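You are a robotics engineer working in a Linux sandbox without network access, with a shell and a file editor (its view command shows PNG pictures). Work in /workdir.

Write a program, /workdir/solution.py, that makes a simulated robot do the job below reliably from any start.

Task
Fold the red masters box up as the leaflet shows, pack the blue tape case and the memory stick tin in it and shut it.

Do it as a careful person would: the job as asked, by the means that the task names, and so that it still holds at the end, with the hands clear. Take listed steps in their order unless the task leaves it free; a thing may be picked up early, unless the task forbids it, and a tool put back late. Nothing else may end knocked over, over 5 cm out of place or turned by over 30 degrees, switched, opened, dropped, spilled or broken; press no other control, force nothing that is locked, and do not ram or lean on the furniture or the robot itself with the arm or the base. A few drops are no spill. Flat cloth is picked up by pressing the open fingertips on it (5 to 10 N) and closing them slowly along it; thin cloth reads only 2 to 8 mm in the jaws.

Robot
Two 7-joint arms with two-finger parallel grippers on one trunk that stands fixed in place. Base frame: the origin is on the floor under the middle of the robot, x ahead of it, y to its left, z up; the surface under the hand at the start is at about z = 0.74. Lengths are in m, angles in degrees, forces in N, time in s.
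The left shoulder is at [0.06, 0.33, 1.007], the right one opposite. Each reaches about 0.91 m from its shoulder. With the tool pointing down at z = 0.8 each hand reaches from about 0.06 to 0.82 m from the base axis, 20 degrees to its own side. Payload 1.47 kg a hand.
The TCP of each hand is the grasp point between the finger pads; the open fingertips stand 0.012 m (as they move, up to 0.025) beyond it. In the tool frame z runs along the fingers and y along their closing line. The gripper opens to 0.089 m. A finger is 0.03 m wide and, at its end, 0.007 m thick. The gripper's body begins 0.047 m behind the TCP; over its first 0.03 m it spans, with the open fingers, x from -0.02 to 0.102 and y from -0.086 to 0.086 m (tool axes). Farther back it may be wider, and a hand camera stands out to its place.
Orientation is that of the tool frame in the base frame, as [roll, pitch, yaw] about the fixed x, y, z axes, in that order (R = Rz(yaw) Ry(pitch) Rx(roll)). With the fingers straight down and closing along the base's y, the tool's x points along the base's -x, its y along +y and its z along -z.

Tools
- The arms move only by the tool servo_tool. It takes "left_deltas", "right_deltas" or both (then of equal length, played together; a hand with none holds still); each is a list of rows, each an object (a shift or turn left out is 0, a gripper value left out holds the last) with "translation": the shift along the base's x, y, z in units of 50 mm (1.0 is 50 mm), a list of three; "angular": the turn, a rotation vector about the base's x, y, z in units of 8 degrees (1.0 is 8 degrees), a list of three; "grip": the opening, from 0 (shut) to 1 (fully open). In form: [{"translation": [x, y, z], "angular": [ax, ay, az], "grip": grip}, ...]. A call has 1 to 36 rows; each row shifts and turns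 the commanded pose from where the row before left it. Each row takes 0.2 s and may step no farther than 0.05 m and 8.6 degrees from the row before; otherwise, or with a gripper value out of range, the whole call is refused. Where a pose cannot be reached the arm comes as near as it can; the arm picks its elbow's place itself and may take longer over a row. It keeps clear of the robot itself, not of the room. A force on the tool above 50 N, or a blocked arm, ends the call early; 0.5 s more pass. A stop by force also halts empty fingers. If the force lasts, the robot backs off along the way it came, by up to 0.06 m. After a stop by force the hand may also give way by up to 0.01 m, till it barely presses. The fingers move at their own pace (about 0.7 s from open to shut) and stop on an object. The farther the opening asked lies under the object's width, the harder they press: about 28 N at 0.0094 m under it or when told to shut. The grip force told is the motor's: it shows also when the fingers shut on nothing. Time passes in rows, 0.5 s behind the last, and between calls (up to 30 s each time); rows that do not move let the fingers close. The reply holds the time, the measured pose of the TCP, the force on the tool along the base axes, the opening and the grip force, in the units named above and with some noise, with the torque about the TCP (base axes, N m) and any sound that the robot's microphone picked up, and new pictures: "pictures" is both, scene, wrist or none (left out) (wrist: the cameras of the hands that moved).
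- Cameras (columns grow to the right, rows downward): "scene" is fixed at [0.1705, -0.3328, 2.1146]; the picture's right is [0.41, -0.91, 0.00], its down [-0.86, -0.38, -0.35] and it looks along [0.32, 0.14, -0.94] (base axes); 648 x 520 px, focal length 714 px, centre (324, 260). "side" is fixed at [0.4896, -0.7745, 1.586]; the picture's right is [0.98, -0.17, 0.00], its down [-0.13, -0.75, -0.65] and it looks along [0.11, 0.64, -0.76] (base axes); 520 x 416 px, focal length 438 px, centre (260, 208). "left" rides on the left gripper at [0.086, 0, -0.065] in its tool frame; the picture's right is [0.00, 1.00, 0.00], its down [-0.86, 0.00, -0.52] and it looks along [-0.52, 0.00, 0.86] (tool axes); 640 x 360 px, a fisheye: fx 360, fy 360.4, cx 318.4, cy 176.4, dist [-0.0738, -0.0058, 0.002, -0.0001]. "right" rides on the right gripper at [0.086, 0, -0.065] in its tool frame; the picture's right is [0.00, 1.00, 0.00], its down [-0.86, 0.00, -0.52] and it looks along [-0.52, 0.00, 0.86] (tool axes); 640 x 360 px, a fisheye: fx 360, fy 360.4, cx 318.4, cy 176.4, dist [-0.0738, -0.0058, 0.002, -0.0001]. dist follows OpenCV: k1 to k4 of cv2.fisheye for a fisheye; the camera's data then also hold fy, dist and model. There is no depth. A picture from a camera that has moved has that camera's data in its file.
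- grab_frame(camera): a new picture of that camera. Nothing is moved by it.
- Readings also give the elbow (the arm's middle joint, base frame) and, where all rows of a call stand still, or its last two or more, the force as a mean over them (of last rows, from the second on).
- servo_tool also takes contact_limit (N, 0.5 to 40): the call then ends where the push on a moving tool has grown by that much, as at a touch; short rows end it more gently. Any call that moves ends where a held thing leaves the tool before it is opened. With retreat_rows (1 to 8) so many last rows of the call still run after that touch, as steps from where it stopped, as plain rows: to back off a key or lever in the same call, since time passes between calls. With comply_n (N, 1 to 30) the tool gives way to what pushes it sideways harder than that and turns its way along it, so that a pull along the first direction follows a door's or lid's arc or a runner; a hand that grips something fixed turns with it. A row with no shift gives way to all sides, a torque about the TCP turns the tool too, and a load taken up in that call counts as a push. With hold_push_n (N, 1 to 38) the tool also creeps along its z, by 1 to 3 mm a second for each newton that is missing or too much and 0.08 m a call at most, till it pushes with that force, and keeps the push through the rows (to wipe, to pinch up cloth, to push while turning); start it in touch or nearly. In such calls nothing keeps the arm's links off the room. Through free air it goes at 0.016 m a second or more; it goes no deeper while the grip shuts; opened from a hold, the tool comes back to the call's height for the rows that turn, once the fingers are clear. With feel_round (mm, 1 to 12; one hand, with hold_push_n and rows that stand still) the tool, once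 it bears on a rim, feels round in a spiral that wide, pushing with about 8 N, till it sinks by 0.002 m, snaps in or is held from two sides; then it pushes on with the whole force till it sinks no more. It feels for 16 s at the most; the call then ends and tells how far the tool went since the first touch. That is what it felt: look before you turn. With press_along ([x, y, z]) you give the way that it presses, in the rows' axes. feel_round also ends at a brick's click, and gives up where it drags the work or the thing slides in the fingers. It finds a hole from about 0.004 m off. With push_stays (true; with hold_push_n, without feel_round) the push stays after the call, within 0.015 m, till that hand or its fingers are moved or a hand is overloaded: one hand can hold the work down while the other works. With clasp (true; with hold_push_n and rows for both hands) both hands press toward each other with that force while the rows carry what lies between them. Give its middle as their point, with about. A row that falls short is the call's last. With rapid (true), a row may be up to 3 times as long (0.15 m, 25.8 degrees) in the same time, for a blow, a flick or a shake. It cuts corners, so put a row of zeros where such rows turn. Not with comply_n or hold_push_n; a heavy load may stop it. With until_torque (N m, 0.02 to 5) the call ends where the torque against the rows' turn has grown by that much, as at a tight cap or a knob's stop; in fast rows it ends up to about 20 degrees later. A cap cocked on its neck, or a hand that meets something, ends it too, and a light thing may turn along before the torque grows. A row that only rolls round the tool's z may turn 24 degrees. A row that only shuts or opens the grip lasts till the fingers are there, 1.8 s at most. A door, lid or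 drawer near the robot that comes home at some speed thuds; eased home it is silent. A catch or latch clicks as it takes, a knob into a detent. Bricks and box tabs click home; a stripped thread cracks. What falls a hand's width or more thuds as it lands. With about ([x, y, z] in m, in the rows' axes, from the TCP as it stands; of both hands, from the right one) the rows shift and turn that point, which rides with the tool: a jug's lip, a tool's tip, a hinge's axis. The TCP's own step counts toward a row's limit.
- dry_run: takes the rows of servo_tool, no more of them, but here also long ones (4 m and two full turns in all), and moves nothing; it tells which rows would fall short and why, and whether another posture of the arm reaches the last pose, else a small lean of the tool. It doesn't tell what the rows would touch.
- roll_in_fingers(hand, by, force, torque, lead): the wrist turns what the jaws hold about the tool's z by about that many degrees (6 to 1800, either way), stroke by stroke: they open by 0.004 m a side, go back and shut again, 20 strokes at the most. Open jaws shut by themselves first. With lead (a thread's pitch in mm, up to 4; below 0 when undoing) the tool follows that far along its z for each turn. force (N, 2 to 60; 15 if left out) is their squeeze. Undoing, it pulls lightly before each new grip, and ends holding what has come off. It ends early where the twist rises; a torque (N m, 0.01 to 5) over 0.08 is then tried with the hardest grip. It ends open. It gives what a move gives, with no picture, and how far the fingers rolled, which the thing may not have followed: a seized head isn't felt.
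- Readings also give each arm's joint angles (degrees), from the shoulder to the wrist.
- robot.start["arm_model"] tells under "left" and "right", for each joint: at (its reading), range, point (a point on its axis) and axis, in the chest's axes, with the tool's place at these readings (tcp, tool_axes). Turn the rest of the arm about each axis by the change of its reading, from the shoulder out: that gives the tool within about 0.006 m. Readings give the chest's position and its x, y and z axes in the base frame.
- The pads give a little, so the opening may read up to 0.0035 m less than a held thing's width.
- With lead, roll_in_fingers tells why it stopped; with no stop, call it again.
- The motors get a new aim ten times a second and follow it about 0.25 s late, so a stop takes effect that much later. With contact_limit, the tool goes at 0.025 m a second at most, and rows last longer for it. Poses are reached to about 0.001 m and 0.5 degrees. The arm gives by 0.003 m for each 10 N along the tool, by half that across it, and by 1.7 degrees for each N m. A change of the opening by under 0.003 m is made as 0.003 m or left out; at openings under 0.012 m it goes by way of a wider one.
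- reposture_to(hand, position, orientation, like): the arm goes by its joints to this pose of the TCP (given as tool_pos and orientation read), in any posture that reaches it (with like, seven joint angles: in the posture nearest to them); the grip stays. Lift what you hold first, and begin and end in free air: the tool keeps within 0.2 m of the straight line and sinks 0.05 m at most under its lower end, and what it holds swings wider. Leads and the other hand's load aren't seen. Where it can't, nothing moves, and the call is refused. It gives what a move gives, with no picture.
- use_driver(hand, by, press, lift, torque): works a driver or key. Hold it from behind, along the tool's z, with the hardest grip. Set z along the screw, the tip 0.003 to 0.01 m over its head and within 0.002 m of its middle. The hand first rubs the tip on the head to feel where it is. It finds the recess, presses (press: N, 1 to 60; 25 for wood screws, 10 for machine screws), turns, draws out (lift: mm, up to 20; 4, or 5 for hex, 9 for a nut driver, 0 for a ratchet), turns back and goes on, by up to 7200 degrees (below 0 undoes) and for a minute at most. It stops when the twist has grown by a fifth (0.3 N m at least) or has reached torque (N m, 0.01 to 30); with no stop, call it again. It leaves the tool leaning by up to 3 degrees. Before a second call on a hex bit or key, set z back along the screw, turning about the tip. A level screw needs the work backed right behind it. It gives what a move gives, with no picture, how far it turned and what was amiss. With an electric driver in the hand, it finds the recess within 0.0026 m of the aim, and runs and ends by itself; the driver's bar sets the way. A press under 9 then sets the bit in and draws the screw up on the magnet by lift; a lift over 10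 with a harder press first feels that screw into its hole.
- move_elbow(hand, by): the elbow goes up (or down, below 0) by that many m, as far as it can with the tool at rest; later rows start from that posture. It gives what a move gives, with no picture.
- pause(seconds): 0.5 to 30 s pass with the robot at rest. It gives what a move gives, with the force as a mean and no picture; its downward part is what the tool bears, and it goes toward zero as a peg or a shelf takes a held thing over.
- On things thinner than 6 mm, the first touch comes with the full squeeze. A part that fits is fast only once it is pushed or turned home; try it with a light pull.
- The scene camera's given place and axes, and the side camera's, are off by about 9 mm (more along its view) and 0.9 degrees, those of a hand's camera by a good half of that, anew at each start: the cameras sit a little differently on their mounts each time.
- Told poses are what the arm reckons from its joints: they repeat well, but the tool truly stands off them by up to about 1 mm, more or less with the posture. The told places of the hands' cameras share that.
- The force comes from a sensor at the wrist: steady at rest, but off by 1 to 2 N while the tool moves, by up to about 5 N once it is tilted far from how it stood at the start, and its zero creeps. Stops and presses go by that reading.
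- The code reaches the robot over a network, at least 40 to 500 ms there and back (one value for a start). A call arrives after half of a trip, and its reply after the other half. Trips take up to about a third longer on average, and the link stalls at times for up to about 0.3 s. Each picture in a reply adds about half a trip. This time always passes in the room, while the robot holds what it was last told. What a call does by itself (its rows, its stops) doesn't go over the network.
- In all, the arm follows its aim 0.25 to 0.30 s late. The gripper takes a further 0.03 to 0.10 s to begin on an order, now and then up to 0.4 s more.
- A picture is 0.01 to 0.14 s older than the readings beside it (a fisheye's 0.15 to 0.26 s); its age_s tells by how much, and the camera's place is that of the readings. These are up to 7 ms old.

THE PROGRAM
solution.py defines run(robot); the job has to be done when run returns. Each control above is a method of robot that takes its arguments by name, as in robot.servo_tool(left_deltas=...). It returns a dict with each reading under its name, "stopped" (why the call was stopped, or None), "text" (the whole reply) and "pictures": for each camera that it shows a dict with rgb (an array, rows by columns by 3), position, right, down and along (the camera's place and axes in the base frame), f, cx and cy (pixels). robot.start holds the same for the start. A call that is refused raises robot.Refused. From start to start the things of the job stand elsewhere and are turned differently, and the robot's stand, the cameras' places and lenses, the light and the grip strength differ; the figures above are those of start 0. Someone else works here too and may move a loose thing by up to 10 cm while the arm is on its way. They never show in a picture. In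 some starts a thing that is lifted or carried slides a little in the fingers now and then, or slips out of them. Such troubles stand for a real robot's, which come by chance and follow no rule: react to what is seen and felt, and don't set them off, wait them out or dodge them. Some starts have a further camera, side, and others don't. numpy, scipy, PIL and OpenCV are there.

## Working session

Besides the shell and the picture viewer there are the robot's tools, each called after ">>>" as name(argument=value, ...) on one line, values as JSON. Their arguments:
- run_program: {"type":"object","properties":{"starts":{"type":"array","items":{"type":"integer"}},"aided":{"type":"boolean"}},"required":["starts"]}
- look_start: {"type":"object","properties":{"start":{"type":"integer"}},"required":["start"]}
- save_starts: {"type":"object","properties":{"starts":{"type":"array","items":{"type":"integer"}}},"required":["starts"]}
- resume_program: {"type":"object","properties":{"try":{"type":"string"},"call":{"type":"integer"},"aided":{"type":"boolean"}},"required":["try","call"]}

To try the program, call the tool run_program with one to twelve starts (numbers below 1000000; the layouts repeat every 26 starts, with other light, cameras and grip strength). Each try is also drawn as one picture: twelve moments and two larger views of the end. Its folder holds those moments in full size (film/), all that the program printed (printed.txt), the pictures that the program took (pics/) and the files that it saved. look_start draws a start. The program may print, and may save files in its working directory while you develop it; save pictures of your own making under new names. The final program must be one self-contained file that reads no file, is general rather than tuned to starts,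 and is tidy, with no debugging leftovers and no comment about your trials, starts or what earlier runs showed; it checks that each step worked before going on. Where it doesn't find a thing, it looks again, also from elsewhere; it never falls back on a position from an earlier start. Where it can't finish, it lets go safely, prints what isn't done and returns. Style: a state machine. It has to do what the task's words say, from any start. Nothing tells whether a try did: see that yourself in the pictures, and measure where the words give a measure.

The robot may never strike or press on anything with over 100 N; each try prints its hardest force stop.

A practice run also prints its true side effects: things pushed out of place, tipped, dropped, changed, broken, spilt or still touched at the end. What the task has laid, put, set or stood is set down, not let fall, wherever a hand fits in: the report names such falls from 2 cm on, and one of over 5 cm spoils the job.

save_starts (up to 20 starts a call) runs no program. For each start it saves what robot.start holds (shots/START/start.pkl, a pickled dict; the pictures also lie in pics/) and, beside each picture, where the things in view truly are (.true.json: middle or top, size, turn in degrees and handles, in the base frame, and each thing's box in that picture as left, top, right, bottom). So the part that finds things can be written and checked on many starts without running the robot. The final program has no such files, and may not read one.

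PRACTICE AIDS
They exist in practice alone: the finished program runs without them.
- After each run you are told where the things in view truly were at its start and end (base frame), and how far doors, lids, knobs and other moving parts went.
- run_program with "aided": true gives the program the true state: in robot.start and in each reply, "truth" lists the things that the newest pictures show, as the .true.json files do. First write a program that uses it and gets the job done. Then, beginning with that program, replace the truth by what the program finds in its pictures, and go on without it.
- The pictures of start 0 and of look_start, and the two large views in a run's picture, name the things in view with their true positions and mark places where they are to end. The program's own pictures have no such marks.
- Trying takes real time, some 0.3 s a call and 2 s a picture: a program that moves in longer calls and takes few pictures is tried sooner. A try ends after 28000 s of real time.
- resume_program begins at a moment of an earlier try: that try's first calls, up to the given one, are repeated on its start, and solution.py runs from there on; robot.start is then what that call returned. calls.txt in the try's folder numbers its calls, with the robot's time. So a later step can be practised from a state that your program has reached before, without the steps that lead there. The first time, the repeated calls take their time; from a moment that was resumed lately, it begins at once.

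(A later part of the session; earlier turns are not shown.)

```bash
cd /workdir; cat src/4_vision.py
```

```text
# ---------------------------------------------------------------- seeing

class View:
    """A picture and its camera. mount is the camera's error: a shift and a turn in its own axes."""

    def __init__(self, picture, mount):
        self.rgb = np.asarray(picture['rgb'], np.float32)
        self.lens, self.mount = picture, mount
        self.on_hand = picture.get('model') == 'fisheye'
        self.position = to_mm(picture['position'])
        self.axes = np.array([picture['right'], picture['down'], picture['along']])
        red, green, blue = cv2.split(self.rgb)
        self.redness = np.minimum(red - green, red - 2 * green + blue)
        self.red = cv2.GaussianBlur(self.redness, (0, 0), 0.8) > 0.2 * (red + green) + 4

    def project(self, points, mount=None):
        mount = self.mount if mount is None else mount
        turn = Rotation.from_rotvec(np.radians(mount[3:])).as_matrix()
        seen = ((points - self.position) @ self.axes.T - mount[:3]) @ turn
        lens = self.lens
        if self.on_hand:
            radius = np.maximum(np.hypot(seen[..., 0], seen[..., 1]), 1e-9)
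            angle = np.minimum(np.arctan2(radius, seen[..., 2]), 1.5)
            scale = angle * np.polyval([*lens['dist'][::-1], 1], angle ** 2) / radius
        else:
            scale = 1 / np.maximum(seen[..., 2], 1)
        return seen[..., :2] * scale[..., None] * [lens['f'], lens.get('fy', lens['f'])] + [lens['cx'], lens['cy']]

    def inside(self, pixels, margin=3):
        return np.all((pixels >= margin) & (pixels < np.array(self.rgb.shape[1::-1]) - 1 - margin), axis=-1)

    def from_above(self, frame, half_x, half_y, z, scale):
        """The plane at height z round a frame, with x along the columns and y along the rows, and its points."""
        x, y = np.meshgrid(np.arange(-half_x, half_x + scale / 2, scale), np.arange(-half_y, half_y + scale / 2, scale))
        points = frame.to_world(np.dstack([x, y, np.full_like(x, z)]))
        return sample(self.rgb, self.project(points)), points


def sample(image, pixels):
    pixels = pixels.astype(np.float32)
    return cv2.remap(image, pixels[..., 0], pixels[..., 1], cv2.INTER_LINEAR)


def box_mask(view, pixels):
    mask = np.zeros(view.red.shape, np.uint8)
    for rows in BOX.rows.values():
        cv2.fillPoly(mask, [np.round(pixels[rows] * 8).astype(np.int32)], 1, shift=3)
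    return mask


def match_outline(view, frame, angles, reach):
    """Pair points of the box's expected outline with the red edge found within reach mm of them.
    Gives the points' numbers, their offsets to the seen face, the edges' pixels, the normals in
    mm per pixel, and how many points were looked for."""
    points, outward, faces = BOX.folded(angles)
    eye = frame.to_local(view.position)
    facing = np.sum((eye - points) * faces, axis=1) / np.linalg.norm(eye - points, axis=1)
    offsets = faces * np.sign(facing)[:, None] * CARD / 2
    points = points + offsets
    pixels = view.project(frame.to_world(points))
    along = view.project(frame.to_world(points + np.cross(faces, outward))) - pixels
    normals = along[:, ::-1] * [1, -1] / np.maximum(np.linalg.norm(along, axis=1), 1e-6)[:, None]
    normals *= np.sign(np.sum((view.project(frame.to_world(points + outward)) - pixels) * normals, axis=1))[:, None]
    mm_per_pixel = np.linalg.norm(eye - points, axis=1) / view.lens['f']
    mask = cv2.dilate(box_mask(view, pixels), np.ones((2, 2), np.uint8)).astype(np.float32)
    beyond = pixels[:, None] + normals[:, None] * np.array([3, 5, 8])[:, None]
    free = (sample(mask, beyond).max(axis=1) < 0.1) & view.inside(pixels, 8) & (np.abs(facing) > 0.2)
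    rows = np.flatnonzero(free)
    if len(rows) == 0:
        return rows, offsets[rows], pixels[rows], normals[rows], 0
    span = int(reach / np.median(mm_per_pixel[rows])) + 5
    steps = np.arange(-span, span + 1)
    lines = pixels[rows, None] + normals[rows, None] * steps[:, None]
    redness, colour = sample(view.redness, lines), sample(view.rgb, lines)
    inner, outer = redness[:, :-6], redness[:, 6:]
    card = inner > 0.2 * (colour[:, :-6, 0] + colour[:, :-6, 1]) + 4
    ground = (outer < 0.25 * inner) & (colour[:, 6:].max(axis=2) > 45) & view.inside(lines[:, 6:])
    half = (inner + outer) / 2
    crossing = card & ground & (redness[:, 3:-3] >= half) & (redness[:, 4:-2] < half)
    nearest = np.argmin(np.where(crossing, np.abs(steps[3:-3]), 1e3), axis=1)
    hit = np.flatnonzero(crossing.any(axis=1))
    at = nearest[hit]
    high, low = redness[hit, at + 3], redness[hit, at + 4]
    distance = steps[at + 3] + (high - half[hit, at]) / (high - low)
    found = rows[hit]
    return (found, offsets[found], pixels[found] + normals[found] * distance[:, None],
            normals[found] * mm_per_pixel[found, None], len(rows))


def fit_box(views, frame, angles, loose=None, calibrate=False, reaches=(14, 7, 4, 3)):
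    """Fit the box's place, the fold angles in loose (name: spread) and, with calibrate, the cameras'
    mounts to the red outline. Gives the frame, the angles, and the points that fit: number and share."""
    loose = loose or {}
    mounts = list({id(view.mount): view.mount for view in views}.values()) if calibrate else []
    start = np.array([frame.x, frame.y, frame.yaw, *[angles.get(name, 0) for name in loose], *np.zeros(6 * len(mounts))], float)
    spread = np.array([100, 100, 30, *loose.values(), *[4, 4, 4, 0.5, 0.5, 0.5] * len(mounts)])

    def unpack(values):
        own = {id(mount): values[3 + len(loose) + 6 * i:][:6] for i, mount in enumerate(mounts)}
        return Frame(*values[:3]), {**angles, **dict(zip(loose, values[3:]))}, own

    def gaps(values):
        place, folds, own = unpack(values)
        points = BOX.folded(folds)[0]
        return np.concatenate([
            np.sum((view.project(place.to_world(points[rows] + offsets), own.get(id(view.mount))) - pixels) * normals, axis=1)
            for view, (rows, offsets, pixels, normals, _) in zip(views, matches)])

    values = start.copy()
    for reach in reaches:
        place, folds, _ = unpack(values)
        matches = [match_outline(view, place, folds, reach) for view in views]
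        for _ in range(4):
            gap = gaps(values)
            slopes = np.array([gaps(values + 0.01 * unit) - gap for unit in np.eye(len(values))]).T / 0.01
            weights = 1 / (1 + (gap / (reach / 4)) ** 2) ** 2 / 2
            values += np.linalg.solve(slopes.T @ (slopes * weights[:, None]) + np.diag(1.0 / spread ** 2),
                                      (start - values) / spread ** 2 - slopes.T @ (weights * gap))
        for mount in mounts:
            mount[:] = unpack(values)[2][id(mount)]
    fitting = int(np.sum(np.abs(gaps(values)) < 2))
    return (*unpack(values)[:2], fitting, fitting / max(1, sum(match[4] for match in matches)))


def scan_angle(view, frame, angles, name, choices):
    """The fold angle of one panel, out of these, at which the box covers the most red and the least else."""
    evidence = np.where(view.red, 1.0, -1.0 * (view.rgb.max(axis=2) > 60))
    scores = [np.sum(evidence * box_mask(view, view.project(frame.to_world(BOX.folded({**angles, name: angle})[0]))))
              for angle in choices]
    return choices[int(np.argmax(scores))]


def search_box(view, angles):
    """A rough place for the box from its red patch in a view of the whole table, or None."""
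    area = Frame(600, 0)
    points = view.from_above(area, 400, 560, CARD, 8)[1]
    red = sample(view.red.astype(np.float32), view.project(points)) > 0.5
    count, labels, stats, _ = cv2.connectedComponentsWithStats(
        cv2.morphologyEx(red.astype(np.uint8), cv2.MORPH_CLOSE, np.ones((2, 2), np.uint8)))
    if count < 2:
        return None
    middle = points[labels == 1 + np.argmax(stats[1:, cv2.CC_STAT_AREA])].mean(axis=0)
    shape = BOX.folded(angles)[0]
    seen = cv2.blur(view.red.astype(np.float32), (3, 3)) - 0.5
    best, best_score = None, 0
    for yaw in range(-180, 180, 5):
        origin = middle - turn_z(yaw).apply((shape.min(axis=0) + shape.max(axis=0)) / 2)
        pixels = view.project(Frame(*origin[:2], yaw).to_world(shape))
        mask = box_mask(view, pixels)
        left, top, width, height = cv2.boundingRect(mask)
        if width == 0:
            continue
        around = np.pad(seen, 25)[top:top + height + 50, left:left + width + 50]
        scores = cv2.matchTemplate(around, mask[top:top + height, left:left + width].astype(np.float32), cv2.TM_CCORR)
        _, score, _, shift = cv2.minMaxLoc(scores)
        if score > best_score:
            base = view.project(origin)
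            slopes = np.array([view.project(origin + unit) - base for unit in np.eye(3)[:2]]).T
            best, best_score = Frame(*(origin[:2] + np.linalg.solve(slopes, np.array(shift) - 25)), yaw), score
    return best


class Item:
    """A flat thing to pack. Its frame has x along its length."""

    def __init__(self, name, size, blue):
        self.name, self.blue = name, blue
        self.length, self.width, self.height = size
        self.frame = None

    def corners(self):
        return self.frame.to_world([(a * self.length / 2, b * self.width / 2, 0) for a in (1, -1) for b in (1, -1)])


def disc(diameter):
    return cv2.getStructuringElement(cv2.MORPH_ELLIPSE, (diameter, diameter))


def search_item(view, item, area, half_x, half_y):
    """The places in the area where the item may lie, best first: lone, sharp-edged patches of its size."""
    scale = 2
    image, points = view.from_above(area, half_x, half_y, item.height, scale)
    contrast = cv2.morphologyEx(np.log(cv2.GaussianBlur(image, (0, 0), 0.7) + 20), cv2.MORPH_GRADIENT, disc(3))
    card = cv2.dilate(sample(view.red.astype(np.uint8), view.project(points)), disc(3))
    edges = cv2.morphologyEx((contrast.max(axis=2) > 0.09).astype(np.uint8), cv2.MORPH_CLOSE, disc(5))
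    _, labels, stats, _ = cv2.connectedComponentsWithStats(1 - edges, connectivity=4)
    filled = edges | (stats[labels, cv2.CC_STAT_AREA] < item.length * item.width * 1.2 / scale ** 2)
    patches = cv2.morphologyEx(filled & (1 - card), cv2.MORPH_OPEN, disc(17))
    places = []
    for contour in cv2.findContours(patches, cv2.RETR_LIST, cv2.CHAIN_APPROX_SIMPLE)[0]:
        (column, row), sizes, _ = cv2.minAreaRect(contour)
        if np.abs(np.sort(sizes) * scale - [item.width + 10, item.length + 10]).sum() < 50:
            places.append(fit_item(view, item, Frame(*points[int(row), int(column), :2])))
    least = 0.15 if view.on_hand else 0.05
    return [frame for frame, sharpness in sorted(places, key=lambda place: -place[1]) if sharpness > least]


def fit_item(view, item, frame):
    """The place near frame where a top of the item's size shows best, and how sharp its edges are there.
    That is 0 if the colours are wrong; only a hand's camera is near enough to tell blue through glare."""
    half = 75
    for scale, turns in ((1, np.arange(-90, 90, 4)), (0.5, np.arange(-3, 3.1, 0.5))):
        results = []
        for yaw in frame.yaw + turns:
            image = view.from_above(Frame(frame.x, frame.y, yaw), half, half, item.height, scale)[0]
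            image = np.log(cv2.GaussianBlur(image, (0, 0), 1.2) + 20)
            shift, strengths = [], []
            for axis, size, other in ((1, item.length, item.width), (0, item.width, item.length)):
                middle, band = int(half / scale), int((other / 2 - 8) / scale)
                slope = np.take(np.gradient(image, axis=axis), range(middle - band, middle + band), axis=1 - axis)
                edges = np.sqrt(np.linalg.norm(slope.mean(axis=1 - axis), axis=1) / scale)
                edges = cv2.dilate(edges[:, None], np.ones((3, 1)))[:, 0]
                shifts, apart = np.arange(-20, 21), int(size / 2 / scale)
                pairs = edges[middle + shifts - apart] * edges[middle + shifts + apart]
                strengths.append(pairs.max())
                shift.append(shifts[np.argmax(pairs)] * scale)
            results.append((np.prod(strengths), min(strengths),
                            *Frame(frame.x, frame.y, yaw).to_world([*shift, 0])[:2], yaw))
        _, sharpness, *place = max(results)
        frame = Frame(*place)
    red, green, blue = cv2.split(view.from_above(frame, item.length / 2, item.width / 2, item.height, 1)[0] + 10)
    is_blue = np.mean(blue / red > 1.5 * np.percentile(blue / red, 25)) > 0.035
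    labelled = np.median(green) > 0.9 * np.median(view.rgb[..., 1]) and np.mean(red > 1.6 * green) < 0.05
    return frame, sharpness * (labelled and (is_blue == item.blue or not (view.on_hand or is_blue)))
```

```bash
cd /workdir; cat src/5_folding.py
```

```text
# ---------------------------------------------------------------- folding moves, in the box's frame

def lift_edge(hand, box, hinge, out, length, azimuth):
    """Raise a panel that lies flat: push a pad against its free edge, and follow the edge upward."""
    push = 15

    def pad(distance, z):
        return corner([*(hinge + out * distance), z], out * 20, azimuth, out * 7, 40)

    def height():
        return hand.measured(box)[2] - pad(0, 0)[2]

    distance, z = length + 6, -1.5
    hand.lower(box, pad(distance, 4))
    free = hand.force(box)
    for advance in [8] + [4] * 8:
        hand.move(box, pad(distance, z), step=3, still=2)
        force = hand.force(box) - free
        z = max(-6, z + np.clip((force[2] - 5) * 0.4, -1.5, 1.5))
        if force[:2] @ out > push - 1.5:
            break
        distance -= advance if advance > 4 else min(advance, push - force[:2] @ out)
    else:
        raise StepFailed('the pad found no edge to push')
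    ground, reached = height(), 0
    z += 0.4 * np.clip(force[2], 0, 5)
    for angle in (7, 15, 24, 34, 45, 56):
        felt = (hand.force(box) - free)[:2] @ out
        if felt < 4:
            break
        z += max(0, length * sin(angle) - height() + ground)
        distance -= np.clip(push * cos(angle) - felt + 1, -2, 6) + length * (cos(reached) - cos(angle))
        reached = angle
        hand.move(box, pad(distance, z), step=3, still=2)
    hand.move(box, [pad(length + 6, length * 0.7), pad(length + 10, 45)], step=15)
    if reached < 34:
        raise StepFailed('the edge slipped off the pad')


def overfold(hand, box, hinge, out, length, azimuth, top):
    """Push a raised panel over to the angle top with the shut fingers, and hold it till its crease has set."""
    half = abs(out @ [cos(azimuth), sin(azimuth)]) * 8 + 7

    def finger(distance, z):
        return tip(*(hinge + out * (distance + half)), z, azimuth)

    def behind(angle, radius=length - 7):
        return finger(radius * cos(angle) + 1.5 * sin(angle), 1.5 + radius * sin(angle) - 1.5 * cos(angle))

    hand.lower(box, finger(length + 6, 4))
    free = hand.force(box)
    hand.move(box, [finger(length - 4, 4), finger(length * cos(45) - 4, 8), finger(length * cos(65) - 3, 16)], step=4)
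    height = behind(top, length)[2]
    end = finger(length * cos(top) - 6, height)
    hand.move(box, [behind(angle) for angle in np.linspace(90, top - 15, 5)] + [end], step=6, still=4)
    for _ in range(3):
        short = hand.measured(box)[2] - height
        if short < 0.5:
            break
        end[2] -= short
        hand.move(box, end, still=3)
    hand.wait(3)
    resisted = np.linalg.norm(hand.force(box) - free)
    hand.move(box, [changed(end, length + 8), finger(10, 70)], step=6)
    if resisted < 1.5:
        raise StepFailed('the panel got away from the finger')


def fold_ear(hand, box, side, end):
    """Sweep an ear of a standing side inward, well past square."""
    def behind(angle, z=None):
        along, normal = np.array([end * cos(angle), -side * sin(angle)]), np.array([end * sin(angle), side * cos(angle)])
        place = [end * EAR_HINGE, side * 93] + 28 * along + (1.5 + np.abs(normal) @ [7, 15]) * normal
        return tip(*place, z or np.interp(angle, [60, 110, 130], [6, 14, 7]), 90 * side)

    hand.lower(box, behind(-55))
    hand.move(box, [behind(angle) for angle in range(-45, 146, 10)], still=12)
    hand.move(box, [behind(angle) for angle in range(125, 59, -20)] + [behind(60, 70)])


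def square_side(hand, box, side):
    """Nudge a side inward till its ears stand on the floor."""
    hand.lower(box, tip(0, side * 122, 30, 90 * side))
    hand.move(box, tip(0, side * 103, 30, 90 * side), step=2, contact_limit=4)
    hand.move(box, [tip(0, side * 122, 32, 90 * side), tip(0, side * 130, 70, 90 * side)])


def strip_point(folds, distance, offset=1.5):
    """A point (x, z) on the outer face of the inner wall, for the three fold angles of the front strip."""
    point, angle = np.array([FRONT_HINGE, 1.5]), 0
    for fold, length in zip(folds, (WALL, WALL_TOP, distance)):
        angle += fold
        point = point + length * np.array([-cos(angle), sin(angle)])
    return point + offset * np.array([-sin(angle), -cos(angle)])


def raise_front(hand, box):
    """Raise the flat front strip. One finger lifts its edge a little by friction, the other gets under it."""
    def fingers(x, z, drop=0, twist=0, lean=0):
        return corner([x - 25 * abs(sin(twist)), 0, z - drop * 22 / 51], (15, 0), -twist,
                      (lean, -np.degrees(np.arcsin(drop / 51))), 44)

    def under(angle):
        if angle > 70:
            x, z = strip_point((angle, 0, 0), 17)
            return fingers(x + 4, z, lean=-20)
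        lean, depth = np.interp(angle, [10, 30], [0, 20]), np.interp(angle, [10, 50], [8, 18])
        x, z = strip_point((angle, 0, 0), INNER_WALL + 0.6)
        return fingers(x + depth * sin(lean) + np.interp(angle, [10, 30], [6, 4]), z - depth * cos(lean), lean=-lean)

    hand.travel(box, tip(-160, 80, 55, 90), 55)
    hand.lower(box, fingers(-160, 4, twist=5))
    free = hand.force(box)
    hand.move(box, fingers(-160, -2, twist=5), step=2, still=2)
    ground, x = hand.measured(box)[2] - 0.3, -149
    for _ in range(5):
        hand.move(box, fingers(x, ground, twist=5), step=3, still=2)
        missing = 8 + (hand.force(box) - free)[0]
        if missing < 1.5:
            break
        x += min(4, missing)
    else:
        raise StepFailed('the finger found no edge to push')
    hand.move(box, fingers(x + 1, ground + 15, 11, 5), step=3, still=1)
    hand.move(box, [fingers(x + 1, ground + 15, 11, twist) for twist in (2.5, 0, -2.5, -5)], still=1)
    hand.move(box, [fingers(x + 1, ground + 5, 0, -5), fingers(x + 1, ground + 5)], step=5, still=1)
    hand.move(box, [under(angle) for angle in (15, 20, 25, 30, 40, 50, 60, 70, 80, 90)], step=6, still=3)
    hand.move(box, [under(angle) for angle in (70, 50, 35)] + [fingers(-165, 45)], step=15)


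def crease_wall_top(hand, box):
    """Push the raised strip upright and then over, so that its two creases set."""
    def finger(x, z):
        return tip(x - 7, 0, z, 90)

    hand.fly(box, finger(-160, 35))
    hand.move(box, [finger(*strip_point((angle, 0, 0), 31)) for angle in range(25, 91, 13)], step=10)
    for point in ((-66, 78), (-54, 75), (-46, 68), (-40, 59), (-38.5, 50), (-39, 43), (-44, 39), (-54, 38)):
        hand.move(box, finger(*point), step=4)
    hand.press(25)
    hand.wait(3)
    hand.rise(55)
    hand.move(box, [finger(-75, 70), finger(-100, 70)], step=8)


def roll_inner_wall(hand, box):
    """With one pad outside the front wall, draw the inner wall down and against it with the other."""
    def pad(x, z, lean, width=None):
        width = width or (x + 75) / cos(lean)
        return corner([x, 0, z], (width / 2, 0), 90, (lean, 0), width)

    arc = [pad(FRONT_HINGE - 3 + 58 * sin(angle), 58 * cos(angle), -27, 40) for angle in range(-30, 31, 10)]
    hand.fly(box, arc[0])
    hand.move(box, arc, step=5, still=1)
    hand.move(box, pad(-45, 41, -20), step=3, still=2)
    hand.move(box, pad(-45, 32, -15), step=3, still=2)
    hand.move(box, [pad(-45, 22, -8), pad(-47, 12, 0)], step=3, still=2)
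    for x, z in ((-52, 11), (-56, 14), (-60, 18), (-63, 21), (-66, 25), (-66, 12)):
        hand.move(box, pad(x, z, 0), step=2, still=1)
    hand.move(box, tip(-68, 0, 12, 90), still=3)
    thickness = hand.opening()
    hand.grip(44)
    hand.rise(75)
    if thickness > 12:
        raise StepFailed('the inner wall did not come down')


def press_tabs_home(hand, box):
    hand.lower(box, tip(-66, 0, 52, 90))
    hand.move(box, tip(-66, 0, 25, 90), step=2, contact_limit=15)
    hand.rise(70)


def crease_back_wall(hand, box):
    """With the front wall in the fingers, tip the tray up about the back wall's crease and down again."""
    x, y, z, azimuth = hand.aimed(box)[:4]
    path = [corner([BACK_HINGE + (1.5 - z) * -sin(angle), y, 1.5 + (z - 1.5) * cos(angle)], (BACK_HINGE - x, 0),
                   azimuth, (angle, 0)) for angle in range(0, 61, 5)]
    hand.move(box, path, step=15, still=5, carrying=True)
    hand.move(box, path[::-1], step=15, still=1, carrying=True)


def lid_point(back, lid, distance):
    """A point (x, z) on the lid's outer face."""
    angle = back + lid
    return np.array([BACK_HINGE + WALL * cos(back) + distance * cos(angle) + 1.5 * sin(angle),
                     1.5 + WALL * sin(back) + distance * sin(angle) - 1.5 * cos(angle)])


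def raise_lid(pusher, holder, box, back):
    """Swing the lid up and half way over, while the holder keeps the front wall on the table."""
    def finger(point):
        return corner([point[0], 0, point[1]], (-15, 0), 0, (15, 0))

    def under_edge(angle):
        return lid_point(angle, 0, 134.4) - 25 * np.array([sin(15), cos(15)])

    holder.lower(box, tip(-75, 0, 47, 180, (-20, 0)))
    holder.press(15, give=0)
    pusher.lower(box, finger(under_edge(back) + [20, -5]))
    pusher.move(box, [finger(under_edge(angle)) for angle in np.arange(back, 76, 5)]
                + [finger(lid_point(89, lid, 110)) for lid in (0, 10, 20, 30, 40)], step=10)


def tuck_lid(pusher, guide, box):
    """The pusher's open fingers bring the lid down and back the box, while the guide pushes the flap in."""
    lean, width, backing = 25, 58, BACK_HINGE + 3

    def cupped(lid):
        x = backing - width * cos(lean)
        return corner([x, 0, RIM + (BACK_HINGE - x) * cos(lid + 1) / sin(lid + 1)], (-width / 2, 0), -90, (lean, 0), width)

    def lower_lid(lid):
        goal = cupped(lid)
        pose = changed(pusher.aimed(box), goal[2] + pusher.aimed(box)[2] - pusher.measured(box)[2])
        for _ in range(4):
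            pusher.move(box, pose, step=3, still=2)
            short = pusher.measured(box)[2] - goal[2]
            if short < 0.8:
                return
            if pusher.force(box)[2] > 22:
                break
            pose[2] -= min(5, 1.3 * short)
        raise StepFailed('the lid jams')

    def ramp(x, z=45):
        return corner([x, 0, z], (15, 0), 180, (-6, 0))

    x, z = lid_point(90, 40, 80)
    pusher.move(box, [corner([x, 0, z], (-7, 0), -90, (lean, 0)), changed(cupped(42), cupped(42)[2] + 3)], step=5, still=2)
    guide.fly(box, [tip(-78, 0, 50, 180, (-20, 0)), tip(-108, 0, 52, 180, (-15, 0))], step=5)
    guide.fly(box, ramp(-90), step=10)
    guide.holding = False
    lower_lid(71)
    x = -54
    for _ in range(4):
        guide.move(box, ramp(x), step=4, still=2)
        pusher.reading = guide.reading
        short = ramp(-57)[0] - guide.measured(box)[0] + pusher.measured(box)[0] - cupped(71)[0]
        if short < 1:
            break
        x += min(6, 1.3 * short)
    lower_lid(80)
    guide.move(box, [ramp(-75), ramp(-130, 80)], step=6)
    lower_lid(87.5)
    pusher.wait(2)
    pusher.move(box, [pusher.aimed(box) + [3, 0, 12, 0, 0, 0, 0], pusher.aimed(box) + [10, 0, 50, 0, 0, 0, 0]], step=5)
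```

```bash
cd /workdir; cat src/6_job.py; cat dev/dbg.py dev/c.py; cat B R X L M
```

```text
# ---------------------------------------------------------------- the job

TRAY_PLACE = Frame(500, 140, 0)
LID_PLACE = Frame(510, -30, 90)
TAPE_ASIDE, TAPE_READY, TIN_READY = Frame(520, 440, 90), Frame(500, -195, 90), Frame(500, -320, 90)
TABLE = Frame(510, 0)
SIDES = {('side', 1): 8, ('side', -1): 8}


class Job:
    """What is known of the things, and one method for each state. A state looks first and skips what is done."""

    def __init__(self, robot):
        self.robot = robot
        self.left, self.right = Hand(robot, 'left'), Hand(robot, 'right')
        self.hands = {1: self.left, -1: self.right}
        self.fixed_cameras = [name for name in ('scene', 'side') if name in robot.start['pictures']]
        self.mounts = {name: np.zeros(6) for name in ('left', 'right', 'scene', 'side')}
        self.tape, self.tin = Item('tape case', (80, 57, 16), True), Item('tin', (94, 44, 17), False)
        self.box, self.angles = None, {}

    # looking

    def view(self, camera):
        return View(self.robot.grab_frame(camera=camera)['pictures'][camera], self.mounts[camera])

    def view_from(self, hand, frame, pose):
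        hand.travel(frame, pose)
        return self.view(hand.name)

    def clear_hands(self):
        for hand in sorted(self.hands.values(), key=lambda hand: hand.holding):
            hand.park()

    def find_box(self):
        """Search the whole table for the box."""
        self.clear_hands()
        for camera in self.fixed_cameras:
            view = self.view(camera)
            frame = search_box(view, self.angles)
            if frame:
                frame, _, count, _ = fit_box([view], frame, self.angles)
                if count > 60:
                    self.box = frame
                    return
        raise StepFailed('the box is not to be seen')

    def fit(self, views, loose=None, reaches=(14, 7, 4, 3)):
        frame, angles, count, share = fit_box(views, self.box, self.angles, loose, reaches=reaches)
        if count < 40 or share < 0.55:
            raise StepFailed('the box does not look as expected')
        self.box, self.angles = frame, angles

    def overview(self, hand):
        """A view along the box from over its front, with the other hand out of the way."""
        self.hands[-hand.side].park()
        return self.view_from(hand, self.box, tip(-50, 0, 190, 180, width=FULL_OPENING))

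    def measure_box(self, hand, loose=None):
        """Measure the box, and search for it anew if it has been moved."""
        try:
            self.fit([self.overview(hand)], loose)
        except StepFailed:
            self.find_box()
            self.fit([self.overview(hand)], loose, reaches=(40, 20, 10, 5, 3))

    def guesses(self, item):
        if item.frame:
            yield item.frame
        self.clear_hands()
        for camera in self.fixed_cameras:
            yield from search_item(self.view(camera), item, TABLE, 230, 560)[:3]
        yield from (Frame(490, y) for y in (400, 270, 140, 10, -120, -250, -380))

    def find_item(self, item):
        """Look where the item was, then where the fixed cameras show its like, then all along the table."""
        for guess in self.guesses(item):
            hand = self.hands[1 if guess.y > 0 else -1]
            self.hands[-hand.side].park()
            pose = tip(min(guess.x, 560), guess.y + 15 * hand.side, 150, 90 * hand.side, width=FULL_OPENING)
            places = search_item(self.view_from(hand, WORLD, pose), item, Frame(*pose[:2]), 200, 160)
            if places:
                item.frame = places[0]
                return hand
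        raise StepFailed(f'the {item.name} is not to be seen')

    # handling the items

    def pick(self, item):
        """Grip the item across its width, looking at it again from just above."""
        for _ in range(4):
            hand = self.find_item(item)
            for _ in range(2):
                azimuth = item.frame.yaw + 180 * round((50 * hand.side - item.frame.yaw) / 180)
                pose = tip(item.frame.x, item.frame.y, 3, azimuth, width=item.width)
                hand.travel(WORLD, changed(pose, 55, item.width + 28), 55)
                frame, sharpness = fit_item(self.view(hand.name), item, item.frame)
                if sharpness < 0.15:
                    break
                moved, item.frame = frame.distance(item.frame), frame
                if moved < 6:
                    pose[:2] = frame.x, frame.y
                    hand.lower(WORLD, widened(pose, item.width + 28))
                    hand.grip(item.width - 7)
                    self.check_grip(hand, item)
                    return hand
        raise StepFailed(f'the {item.name} does not lie still')

    def check_grip(self, hand, item):
        if abs(hand.opening() - item.width + 1) > 4:
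            raise Slipped(f'the {item.name} is not in the fingers')

    def carry(self, hand, item, goal, floor=0):
        """Take the item low over the table to goal, set it down and let go."""
        start = hand.aimed(WORLD)
        azimuth = goal.yaw + 180 * round((np.clip(start[3], -80, 80) - goal.yaw) / 180)
        end = tip(goal.x, goal.y, start[2] + floor, azimuth, width=hand.width)
        item.frame = None
        hand.move(WORLD, changed(start, start[2] + 48), step=12, carrying=True)
        hand.move(WORLD, changed(end, start[2] + 48), step=25, carrying=True)
        self.check_grip(hand, item)
        hand.move(WORLD, changed(end, end[2] - 4), carrying=True, contact_limit=5)
        if hand.measured(WORLD)[2] > end[2] + 12:
            raise StepFailed(f'the {item.name} met something on its way down')
        hand.grip(item.width + 14)
        hand.rise()
        item.frame = goal

    def put_aside(self, item, goal):
        self.carry(self.pick(item), item, goal)
        self.find_item(item)
        if item.frame.distance(goal) > 25:
            raise StepFailed(f'the {item.name} is not where it was put')

    # handling the box

    def hold_box(self, holder, pose, loose=None):
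        """Press the box on the table with one hand, and measure it again with the other."""
        self.measure_box(holder, loose)
        holder.lower(self.box, pose)
        holder.press(35)

    def look_beside(self, hand, side, loose=None):
        self.fit([self.view_from(hand, self.box, tip(30, 130 * side, 170, 90 * side, width=FULL_OPENING))], loose)

    def pinch(self, hand, pose, thickness):
        hand.lower(self.box, widened(pose, 36))
        hand.grip(0)
        if abs(hand.opening() - thickness) > 3:
            raise StepFailed('the wall is not in the fingers')

    def fold_side(self, worker, side):
        holder, name = self.hands[-worker.side], ('side', side)
        hinge, out = np.array([0, side * SIDE_HINGE]), np.array([0, side])
        self.hold_box(holder, tip(0, -50 * side, 7, -90 * side, width=55))
        self.look_beside(worker, side)
        if self.angles.get(name, 0) < 17:
            lift_edge(worker, self.box, hinge, out, WALL, 0)
            self.angles[name] = 28
        overfold(worker, self.box, hinge, out, WALL, 90 * side, 148)
        self.angles.update({name: 87, ('ear', side, 1): -20, ('ear', side, -1): -20})
        worker.park()
        self.measure_box(holder, {name: 10, ('ear', side, 1): 15, ('ear', side, -1): 15})

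    def fold_ears(self, side):
        worker, holder = self.hands[side], self.hands[-side]
        self.hold_box(holder, tip(0, -40 * side, 7, -90 * side, width=55))
        self.look_beside(worker, side)
        for end in (-1, 1):
            fold_ear(worker, self.box, side, end)
            self.angles['ear', side, end] = 83
        square_side(worker, self.box, side)
        worker.park()
        self.measure_box(holder, SIDES)

    # the states

    def survey(self):
        """Find the blank, and learn from its outline how the hands' cameras sit on their mounts."""
        for hand in self.hands.values():
            hand.reposture(hand.parking)
            hand.fly(WORLD, hand.parking)
            self.mounts[hand.name][:] = 0
        self.find_box()
        middle, views = Frame(*self.box.to_world([60, 0, 0])[:2]), []
        for hand in (self.right, self.left):
            for x, y, azimuth in ((-50, 110, 90), (-160, 20, 185), (-110, -30, 250))[:2 + (hand is self.left)]:
                views.append(self.view_from(hand, middle, tip(x, y * hand.side, 200, azimuth * hand.side, width=FULL_OPENING)))
            hand.park()
        self.box = fit_box(views, self.box, {}, reaches=(40, 20, 10))[0]
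        self.box, _, count, share = fit_box(views, self.box, {}, calibrate=True, reaches=(14, 7, 4, 3))
        if count < 400 or share < 0.7:
            raise StepFailed('the views of the blank do not agree')

    def make_room(self):
        self.find_item(self.tape)
        if self.tape.frame.distance(TAPE_ASIDE) > 25:
            self.put_aside(self.tape, TAPE_ASIDE)
        self.find_item(self.tin)
        if self.tin.corners()[:, 1].max() > -255:
            self.put_aside(self.tin, TIN_READY)

    def fold_first_side(self):
        self.fold_side(self.left, 1 if cos(self.box.yaw) > 0 else -1)

    def move_blank(self):
        """Slide the blank by its standing side to where both hands reach all round it."""
        side = max((1, -1), key=lambda side: self.angles.get(('side', side), 0))
        self.measure_box(self.left)
        self.box = Frame(self.box.x, self.box.y, wrap(self.box.yaw, 120))
        stations = [Frame(500, 80, self.box.yaw), Frame(500, 80, 0)] if self.box.yaw > 60 else []
        self.pinch(self.left, tip(0, side * 92, 14, -180 if self.box.yaw > 100 else 0), CARD)
        self.left.slide_with(self.box, stations + [TRAY_PLACE])
        self.box = TRAY_PLACE
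        self.left.grip(30)
        self.measure_box(self.left)
        if not self.box.near(TRAY_PLACE, 15, 6):
            raise StepFailed('the blank did not follow the hand')

    def fold_second_side(self):
        side = min((1, -1), key=lambda side: self.angles.get(('side', side), 0))
        self.fold_side(self.hands[side], side)

    def fold_right_ears(self):
        self.fold_ears(-1)

    def fold_left_ears(self):
        self.fold_ears(1)

    def fold_front(self):
        self.hold_box(self.right, tip(35, -30, 11, -90, (0, -18), 25))
        self.look_beside(self.left, 1)
        raise_front(self.left, self.box)
        self.angles['front'] = 44
        crease_wall_top(self.left, self.box)
        self.angles.update({'front': 53, 'wall top': 57, 'inner': 24})
        self.left.clicks = 0
        roll_inner_wall(self.left, self.box)
        press_tabs_home(self.left, self.box)
        if self.left.clicks < 2:
            raise StepFailed('the tabs did not click')
        self.angles.update({'front': 89, 'wall top': 85, 'inner': 95})
        self.left.park()
        self.measure_box(self.right, SIDES)

    def fetch_tape(self):
        self.put_aside(self.tape, TAPE_READY)

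    def fold_back_wall(self):
        self.measure_box(self.right)
        self.pinch(self.right, tip(-68, 30, 18, -90), 8.5)
        self.right.slide_with(self.box, [LID_PLACE])
        self.box = LID_PLACE
        crease_back_wall(self.right, self.box)
        self.right.grip(36)
        self.angles['back'] = 22
        self.measure_box(self.right, {'back': 10, 'lid': 4})

    def fold_wings_and_flap(self):
        holder, worker, back = self.right, self.left, self.angles['back']

        def on_lid(angle):
            return corner([BACK_HINGE + 88 * cos(angle), 0, 5 + 88 * sin(angle)], (-7, 0), -90, (-28, 0))

        holder.travel(self.box, on_lid(back + 15))
        holder.move(self.box, [on_lid(angle) for angle in np.linspace(back + 15, 0, 6)], step=6, still=2)
        holder.press(35, give=0)
        self.angles['floor'] = back
        self.fit([self.view_from(worker, self.box, tip(260, 0, 170, 0, width=FULL_OPENING))], {'floor': 10, 'back': 10})
        for side in (1, -1):
            hinge, out = np.array([190, side * WING_HINGE]), np.array([0, side])
            worker.travel(self.box, tip(300, side * 110, 70, 0), 70)
            lift_edge(worker, self.box, hinge, out, WING, 0)
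            overfold(worker, self.box, hinge, out, WING, 0, 160)
            self.angles['wing', side] = 90
            worker.travel(self.box, tip(300, side * 110, 70, 0), 70)
        hinge, out = np.array([FLAP_HINGE, 0]), np.array([1, 0])
        lift_edge(worker, self.box, hinge, out, FLAP, -90)
        overfold(worker, self.box, hinge, out, FLAP, 0, 130)
        self.angles.update({'flap': 72, 'floor': 0})
        worker.park()
        holder.rise()
        self.measure_box(holder, {'back': 10})
        self.fit([self.view_from(holder, self.box, tip(185, 0, 190, 180, width=FULL_OPENING))],
                 {'back': 3, 'flap': 10, ('wing', 1): 10, ('wing', -1): 10})

    def pack(self, item, y):
        self.measure_box(self.right, {'back': 5})
        self.carry(self.pick(item), item, Frame(*self.box.to_world([6, y, 0])[:2], self.box.yaw), CARD)

    def pack_tape(self):
        self.pack(self.tape, 36)

    def pack_tin(self):
        self.pack(self.tin, -40)

    def shut_lid(self):
        self.measure_box(self.right, {'back': 5})
        raise_lid(self.left, self.right, self.box, self.angles['back'])
        tuck_lid(self.left, self.right, self.box)
        self.angles.update({'back': 88, 'lid': 93})
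        self.measure_box(self.right, {'back': 5, 'lid': 5})

    def let_go(self):
        self.clear_hands()


STATES = ('survey', 'make_room', 'fold_first_side', 'move_blank', 'fold_second_side', 'fold_right_ears',
          'fold_left_ears', 'fold_front', 'fetch_tape', 'fold_back_wall', 'fold_wings_and_flap',
          'pack_tape', 'pack_tin', 'shut_lid')
ATTEMPTS = 1


def run(robot):
    job, state, attempt = Job(robot), 0, 1
    while state < len(STATES):
        try:
            getattr(job, STATES[state])()
            state, attempt = state + 1, 1
        except (StepFailed, robot.Refused) as trouble:
            print(f'{STATES[state]}: {trouble}')
            job.let_go()
            if attempt == ATTEMPTS:
                print('Not done:', ', '.join(STATES[state:]).replace('_', ' '))
                return
            attempt += 1
    job.let_go()
    print('The box is folded, packed and shut.')


# ======== debug layer
import pickle, traceback, sys as _sys, builtins
_LOG=open('log.txt','w')
np.set_printoptions(suppress=True,precision=1,linewidth=200)
def log(*a):
    _LOG.write(' '.join(str(x) for x in a)+'\n'); _LOG.flush()
def print(*a):
    log('>>',*a); builtins.print(*a)
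SHORT={'left side':('LS',('side',1)),'right side':('RS',('side',-1)),'left front ear':('LF',('ear',1,-1)),'right front ear':('RF',('ear',-1,-1)),'left back ear':('LB',('ear',1,1)),'right back ear':('RB',('ear',-1,1)),'front wall':('FW','front'),'wall top':('WT','wall top'),'inner wall':('IW','inner'),'back wall':('BW','back'),'lid':('LID','lid'),'left lid wing':('LW',('wing',1)),'right lid wing':('RW',('wing',-1)),'lid flap':('FL','flap')}
KEY={v[1]:(v[0],k) for k,v in SHORT.items()}
class Spy:
    def __init__(s,robot):
        s._r=robot; s.T={}; s.last={}; s.n=0; s.t=0; s.Refused=robot.Refused; s.start=robot.start; s._see(robot.start)
    def _see(s,r):
        s.t=r.get('time',s.t) or s.t
        for t in r.get('truth') or []: s.T[t['name'].replace('red masters box ','')]=t
    def __getattr__(s,k):
        f=getattr(s._r,k)
        def g(**kw):
            r=f(**kw); s.n+=1; s._see(r)
            if r.get('stopped') and 'as was asked' not in r['stopped'] and 'held thing left' not in r['stopped']: log('   STOP',s.n,r['stopped'][:160])
            for l in r['text'].split('\n'):
                if any(w in l for w in ('out of reach','heard','clear of')): log('   !',s.n,l[:160])
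            return r
        return g
    def changes(s):
        return ' '.join(f"{v[0]}={s.T[n]['now']:.0f}" for n,v in SHORT.items() if n in s.T and abs(s.T[n]['now']-s.last.get(n,0))>0.9 and not s.last.update({n:s.T[n]['now']}))
    def frame(s):
        b=s.T.get('red masters box')
        return b and Frame(b['centre'][0]*1000,b['centre'][1]*1000,wrap(b['yaw']+90))
SAVED={}; RESUME=None; TRACE=set(); PEEK=set(); STOP_AFTER=None; AFTER=set(); KEEP=[]
def _caller():
    f=_sys._getframe(2); names=[]
    while f: names.append(f.f_code.co_name); f=f.f_back
    return names
_move=Hand.move
def _tmove(self,frame,path,**kw):
    r=_move(self,frame,path,**kw); c=_caller()
    if c[0] in TRACE|PEEK:
        if c[0] in PEEK and SPY.T: SPY.grab_frame(camera=self.name)
        log('    ',c[0],SPY.n,'aim',np.atleast_2d(path)[-1][:3],'at',self.measured(frame)[:3],f'w{self.opening():.1f}','F',self.force(frame),'touch' if r else '',SPY.changes())
    return r
Hand.move=_tmove
_press=Hand.press
def _tpress(self,*a,**k):
    _press(self,*a,**k); c=_caller()
    if c[0] in TRACE|PEEK:
        if c[0] in PEEK and SPY.T: SPY.grab_frame(camera=self.name)
        log('     press',SPY.n,'at',self.measured(_sys._getframe(1).f_locals.get('box',WORLD))[:3],'F',self.force(WORLD),SPY.changes())
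Hand.press=_tpress
_fit_box=fit_box
def fit_box(views,frame,angles,loose=None,**kw):
    r=_fit_box(views,frame,angles,loose,**kw); F=SPY.frame(); c=_caller()
    e=f'err {F.to_local(r[0].origin)[:2]} {wrap(r[0].yaw-F.yaw):.1f}' if F else f'at {r[0].x:.0f},{r[0].y:.0f},{r[0].yaw:.1f}'
    log('  fit',[n for n in c if n not in ('fit',)][0],SPY.n,e,r[2],f'{r[3]:.2f}',*[f"{KEY[k][0] if k in KEY else k}~{r[1][k]:.0f}" for k in loose or {}],'|',SPY.changes())
    KEEP.append(dict(n=SPY.n,views=[(v.lens,v.mount.copy()) for v in views],frame=(frame.x,frame.y,frame.yaw),angles=dict(angles),loose=loose,truth=dict(SPY.T),who=c[:4]))
    return r
def _wrap_after(name):
    f=globals()[name]
    def g(hand,*a,**k):
        r=f(hand,*a,**k)
        if SPY.T and name in AFTER: SPY.grab_frame(camera='scene'); log('  after',name,SPY.n,SPY.changes())
        return r
    globals()[name]=g
for _n in ('lift_edge','overfold','fold_ear','square_side','raise_front','crease_wall_top','roll_inner_wall','press_tabs_home','crease_back_wall','raise_lid','tuck_lid'): _wrap_after(_n)
def _wrap_state(name):
    f=getattr(Job,name)
    def g(self):
        log(f'[{name}] call {SPY.n} t={SPY.t:.0f}')
        fr=lambda f:f and (float(f.x),float(f.y),float(f.yaw))
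        SAVED[name]=dict(call=SPY.n,state=name,box=fr(self.box),angles={k:float(v) for k,v in self.angles.items()},mounts={k:v.tolist() for k,v in self.mounts.items()},tape=fr(self.tape.frame),tin=fr(self.tin.frame),cams=self.fixed_cameras)
        open('saved.txt','w').write(repr(SAVED))
        r=f(self)
        if name==STOP_AFTER: raise SystemError('stop')
        return r
    setattr(Job,name,g)
for _n in STATES: _wrap_state(_n)
_run=run
def run(robot):
    global SPY
    global STATES
    SPY=Spy(robot)
    if RESUME:
        SPY.n=RESUME['call']; STATES=STATES[STATES.index(RESUME['state']):]
        robot.start.setdefault('pictures',{})
        _init=Job.__init__
        def init(self,r):
            _init(self,r); fr=lambda f:f and Frame(*f)
            self.box=fr(RESUME['box']); self.angles=RESUME['angles']; self.mounts={k:np.array(v) for k,v in RESUME['mounts'].items()}
            self.tape.frame=fr(RESUME['tape']); self.tin.frame=fr(RESUME['tin']); self.fixed_cameras=RESUME['cams']
        Job.__init__=init
        if 'left_tool_pos' not in robot.start: SPY.start={**robot.start,**SPY.pause(seconds=0.5)}
    try:
        if 'exp' in globals():
            job=Job(SPY); SPY.grab_frame(camera='scene'); log(SPY.changes()); exp(job)
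        else: _run(SPY)
    except SystemError: pass
    except Exception: log(traceback.format_exc())
    if SPY.T: SPY.grab_frame(camera='scene'); log('END',' '.join(f"{v[0]}={SPY.T[n]['now']:.0f}" for n,v in SHORT.items() if n in SPY.T))
    log('calls',SPY.n,'t',SPY.t)
    pickle.dump(KEEP,open('fits.pkl','wb'))

def peek(h,box,tag=''):
    SPY.grab_frame(camera=h.name); log('  ',tag,SPY.n,'at',h.measured(box)[:3],f'w{h.opening():.1f}','F',h.force(box),SPY.changes())
AFTER={'lift_edge','overfold','fold_ear','raise_front','crease_wall_top','roll_inner_wall','press_tabs_home','crease_back_wall','raise_lid','tuck_lid'}
#!/bin/bash
# build solution.py from src/, plus optional debug files
cd /workdir; cat src/*.py "$@" > solution.py; python3 -m pyflakes solution.py 2>/dev/null | head; python3 -c "import ast;ast.parse(open('solution.py').read())"
#!/usr/bin/env python3
# ./R run_prefix state : build solution.py to resume at that state of that run; prints the call number
import sys,glob,os
d=glob.glob(f'/workdir/runs/{sys.argv[1]}*')[0]; S=eval(open(d+'/saved.txt').read())[sys.argv[2]]
open('/workdir/dev/r.py','w').write('RESUME='+repr(S)+'\n'); os.system('/workdir/B dev/dbg.py dev/c.py dev/r.py'); print(os.path.basename(d),'call',S['call'], 'calls.txt has',len(open(d+'/calls.txt').readlines()))
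#!/usr/bin/env python3
# ./X run_prefix state call file : experiment exp(job) from that call, with the job's knowledge as saved at that state
import sys,glob,os
d=glob.glob(f'/workdir/runs/{sys.argv[1]}*')[0]; S=eval(open(d+'/saved.txt').read())[sys.argv[2]]; S['call']=int(sys.argv[3])
open('/workdir/dev/r.py','w').write('RESUME='+repr(S)+'\n'); os.system(f'/workdir/B dev/dbg.py dev/r.py {sys.argv[4]}')
#!/bin/bash
d=$(ls -d /workdir/runs/* | sort -V | tail -1); echo $d; cut -c1-${1:-250} $d/log.txt
#!/usr/bin/env python3
# montage of the last run's pictures: ./M cam [cols] [scale] [first] [count]
import sys,glob,cv2,numpy as np
run=sorted(glob.glob('/workdir/runs/*'))[-1]
a=sys.argv[1:]+[None]*5
fs=sorted(glob.glob(f'{run}/pics/*_{a[0]}.png'),key=lambda f:int(f.split('/')[-1].split('_')[0])); cols=int(a[1] or 3); sc=float(a[2] or .75)
fs=fs[int(a[3] or 0):][:int(a[4] or 12)]
ims=[]
for f in fs:
    im=cv2.resize(cv2.imread(f),None,fx=sc,fy=sc,interpolation=cv2.INTER_AREA); cv2.putText(im,f.split('/')[-1][:-4],(4,14),0,.5,(0,255,255),1); ims.append(im)
while len(ims)%cols: ims.append(ims[0]*0)
cv2.imwrite('/workdir/v/m.png',np.vstack([np.hstack(ims[i:i+cols]) for i in range(0,len(ims),cols)]))
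```

```bash
cd /workdir; nproc; free -g; for s in 2 13; do echo == $s; cut -c1-200 runs/070_start$s/log.txt | tail -32; done; ls runs/070_start2 runs/070_start2/film
```

```text
2
               total        used        free      shared  buff/cache   available
Mem:               3           0           3           0           0           3
Swap:              0           0           0
== 2
[survey] call 0 t=0
  fit find_box 5 err [-15.7   5.3] -0.5 331 1.00 | 
  fit survey 22 err [-1.5 -1. ] -1.3 696 0.43 | 
  fit survey 22 err [-2.  -0.2] 0.1 1477 0.91 | 
[make_room] call 22 t=62
[fold_first_side] call 44 t=102
  fit measure_box 47 err [-0.4 -0.3] 0.0 281 0.99 | 
  fit look_beside 53 err [-1.7 -0.6] 0.2 275 0.79 | 
   STOP 61 stopped in row 4 (right hand): the force on the tool passed its limit at 50 N (the readings are from after the stop); the commanded pose is now the measured one
>> fold_first_side: the left arm stopped in row 4 (right hand): the force on the tool passed its limit at 50 N (the readings are from after the stop); the commanded pose is now the measured one
>> Not done: fold first side, move blank, fold second side, fold right ears, fold left ears, fold front, fetch tape, fold back wall, fold wings and flap, pack tape, pack tin, shut lid
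END LS=0 RS=0 LF=0 RF=0 LB=0 RB=0 FW=0 WT=0 IW=-0 BW=-0 LID=0 LW=-0 RW=0 FL=0
calls 67 t 159.7
== 13
  after overfold 91 LS=87 LF=-14 LB=-14
  fit measure_box 97 err [ 1.2 -1.1] 1.2 273 1.00 LS~86 LB~-20 LF~-15 | 
[move_blank] call 97 t=213
  fit measure_box 103 err [-0.7 -0.7] 1.1 271 1.00 | 
  fit measure_box 110 err [ 0.1 -0.9] 0.8 273 1.00 | 
[fold_second_side] call 110 t=254
  fit measure_box 112 err [ 0.4 -0.9] 0.8 272 1.00 | 
  fit look_beside 118 err [0.5 0.3] 0.8 251 0.71 | 
  after lift_edge 133 RS=27
  after overfold 143 RS=86 RF=-12 RB=-12
  fit measure_box 149 err [ 0.3 -1. ] 1.0 267 1.00 RS~86 RB~-20 RF~-13 | 
[fold_right_ears] call 149 t=343
  fit measure_box 151 err [-0.  -0.8] 1.0 263 1.00 | 
  fit look_beside 157 err [ 0.7 -0.1] 0.9 224 0.63 | 
  after fold_ear 162 RS=82 RF=82
  after fold_ear 167 RB=80
  fit measure_box 177 err [ 0.3 -1.1] 1.1 262 0.98 LS~86 RS~86 | RS=86
[fold_left_ears] call 177 t=417
  fit measure_box 184 err [ 1.1 -1. ] 1.1 261 0.98 | 
  fit look_beside 190 err [ 0.6 -1.6] 1.4 233 0.65 | 
  after fold_ear 195 LS=82 LF=78
  after fold_ear 200 LB=81
  fit measure_box 210 err [ 0.3 -0. ] 1.1 248 0.95 LS~87 RS~86 | LS=87
[fold_front] call 210 t=509
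  fit measure_box 212 err [ 0.5 -0.1] 1.1 253 0.96 | 
  fit look_beside 218 err [-0.1 -0.2] 1.2 252 0.73 | 
  after raise_front 230 LS=82 RS=84 FW=43 WT=1 IW=1
  after crease_wall_top 246 LS=87 RS=86 LF=84 RF=84 FW=52 WT=55
>> fold_front: the inner wall did not come down
>> Not done: fold front, fetch tape, fold back wall, fold wings and flap, pack tape, pack tin, shut lid
END LS=87 RS=86 LF=84 RF=84 LB=81 RB=80 FW=52 WT=57 IW=34 BW=0 LID=-0 LW=0 RW=0 FL=0
calls 279 t 646.1
runs/070_start2:
calls.txt
film
film.png
fits.pkl
log.txt
pics
printed.txt
saved.txt
solution.py

runs/070_start2/film:
00_0s.png
01_12s.png
02_26s.png
03_49s.png
04_62s.png
05_69s.png
06_88s.png
07_98s.png
08_120s.png
09_135s.png
10_153s.png
11_160s.png
```

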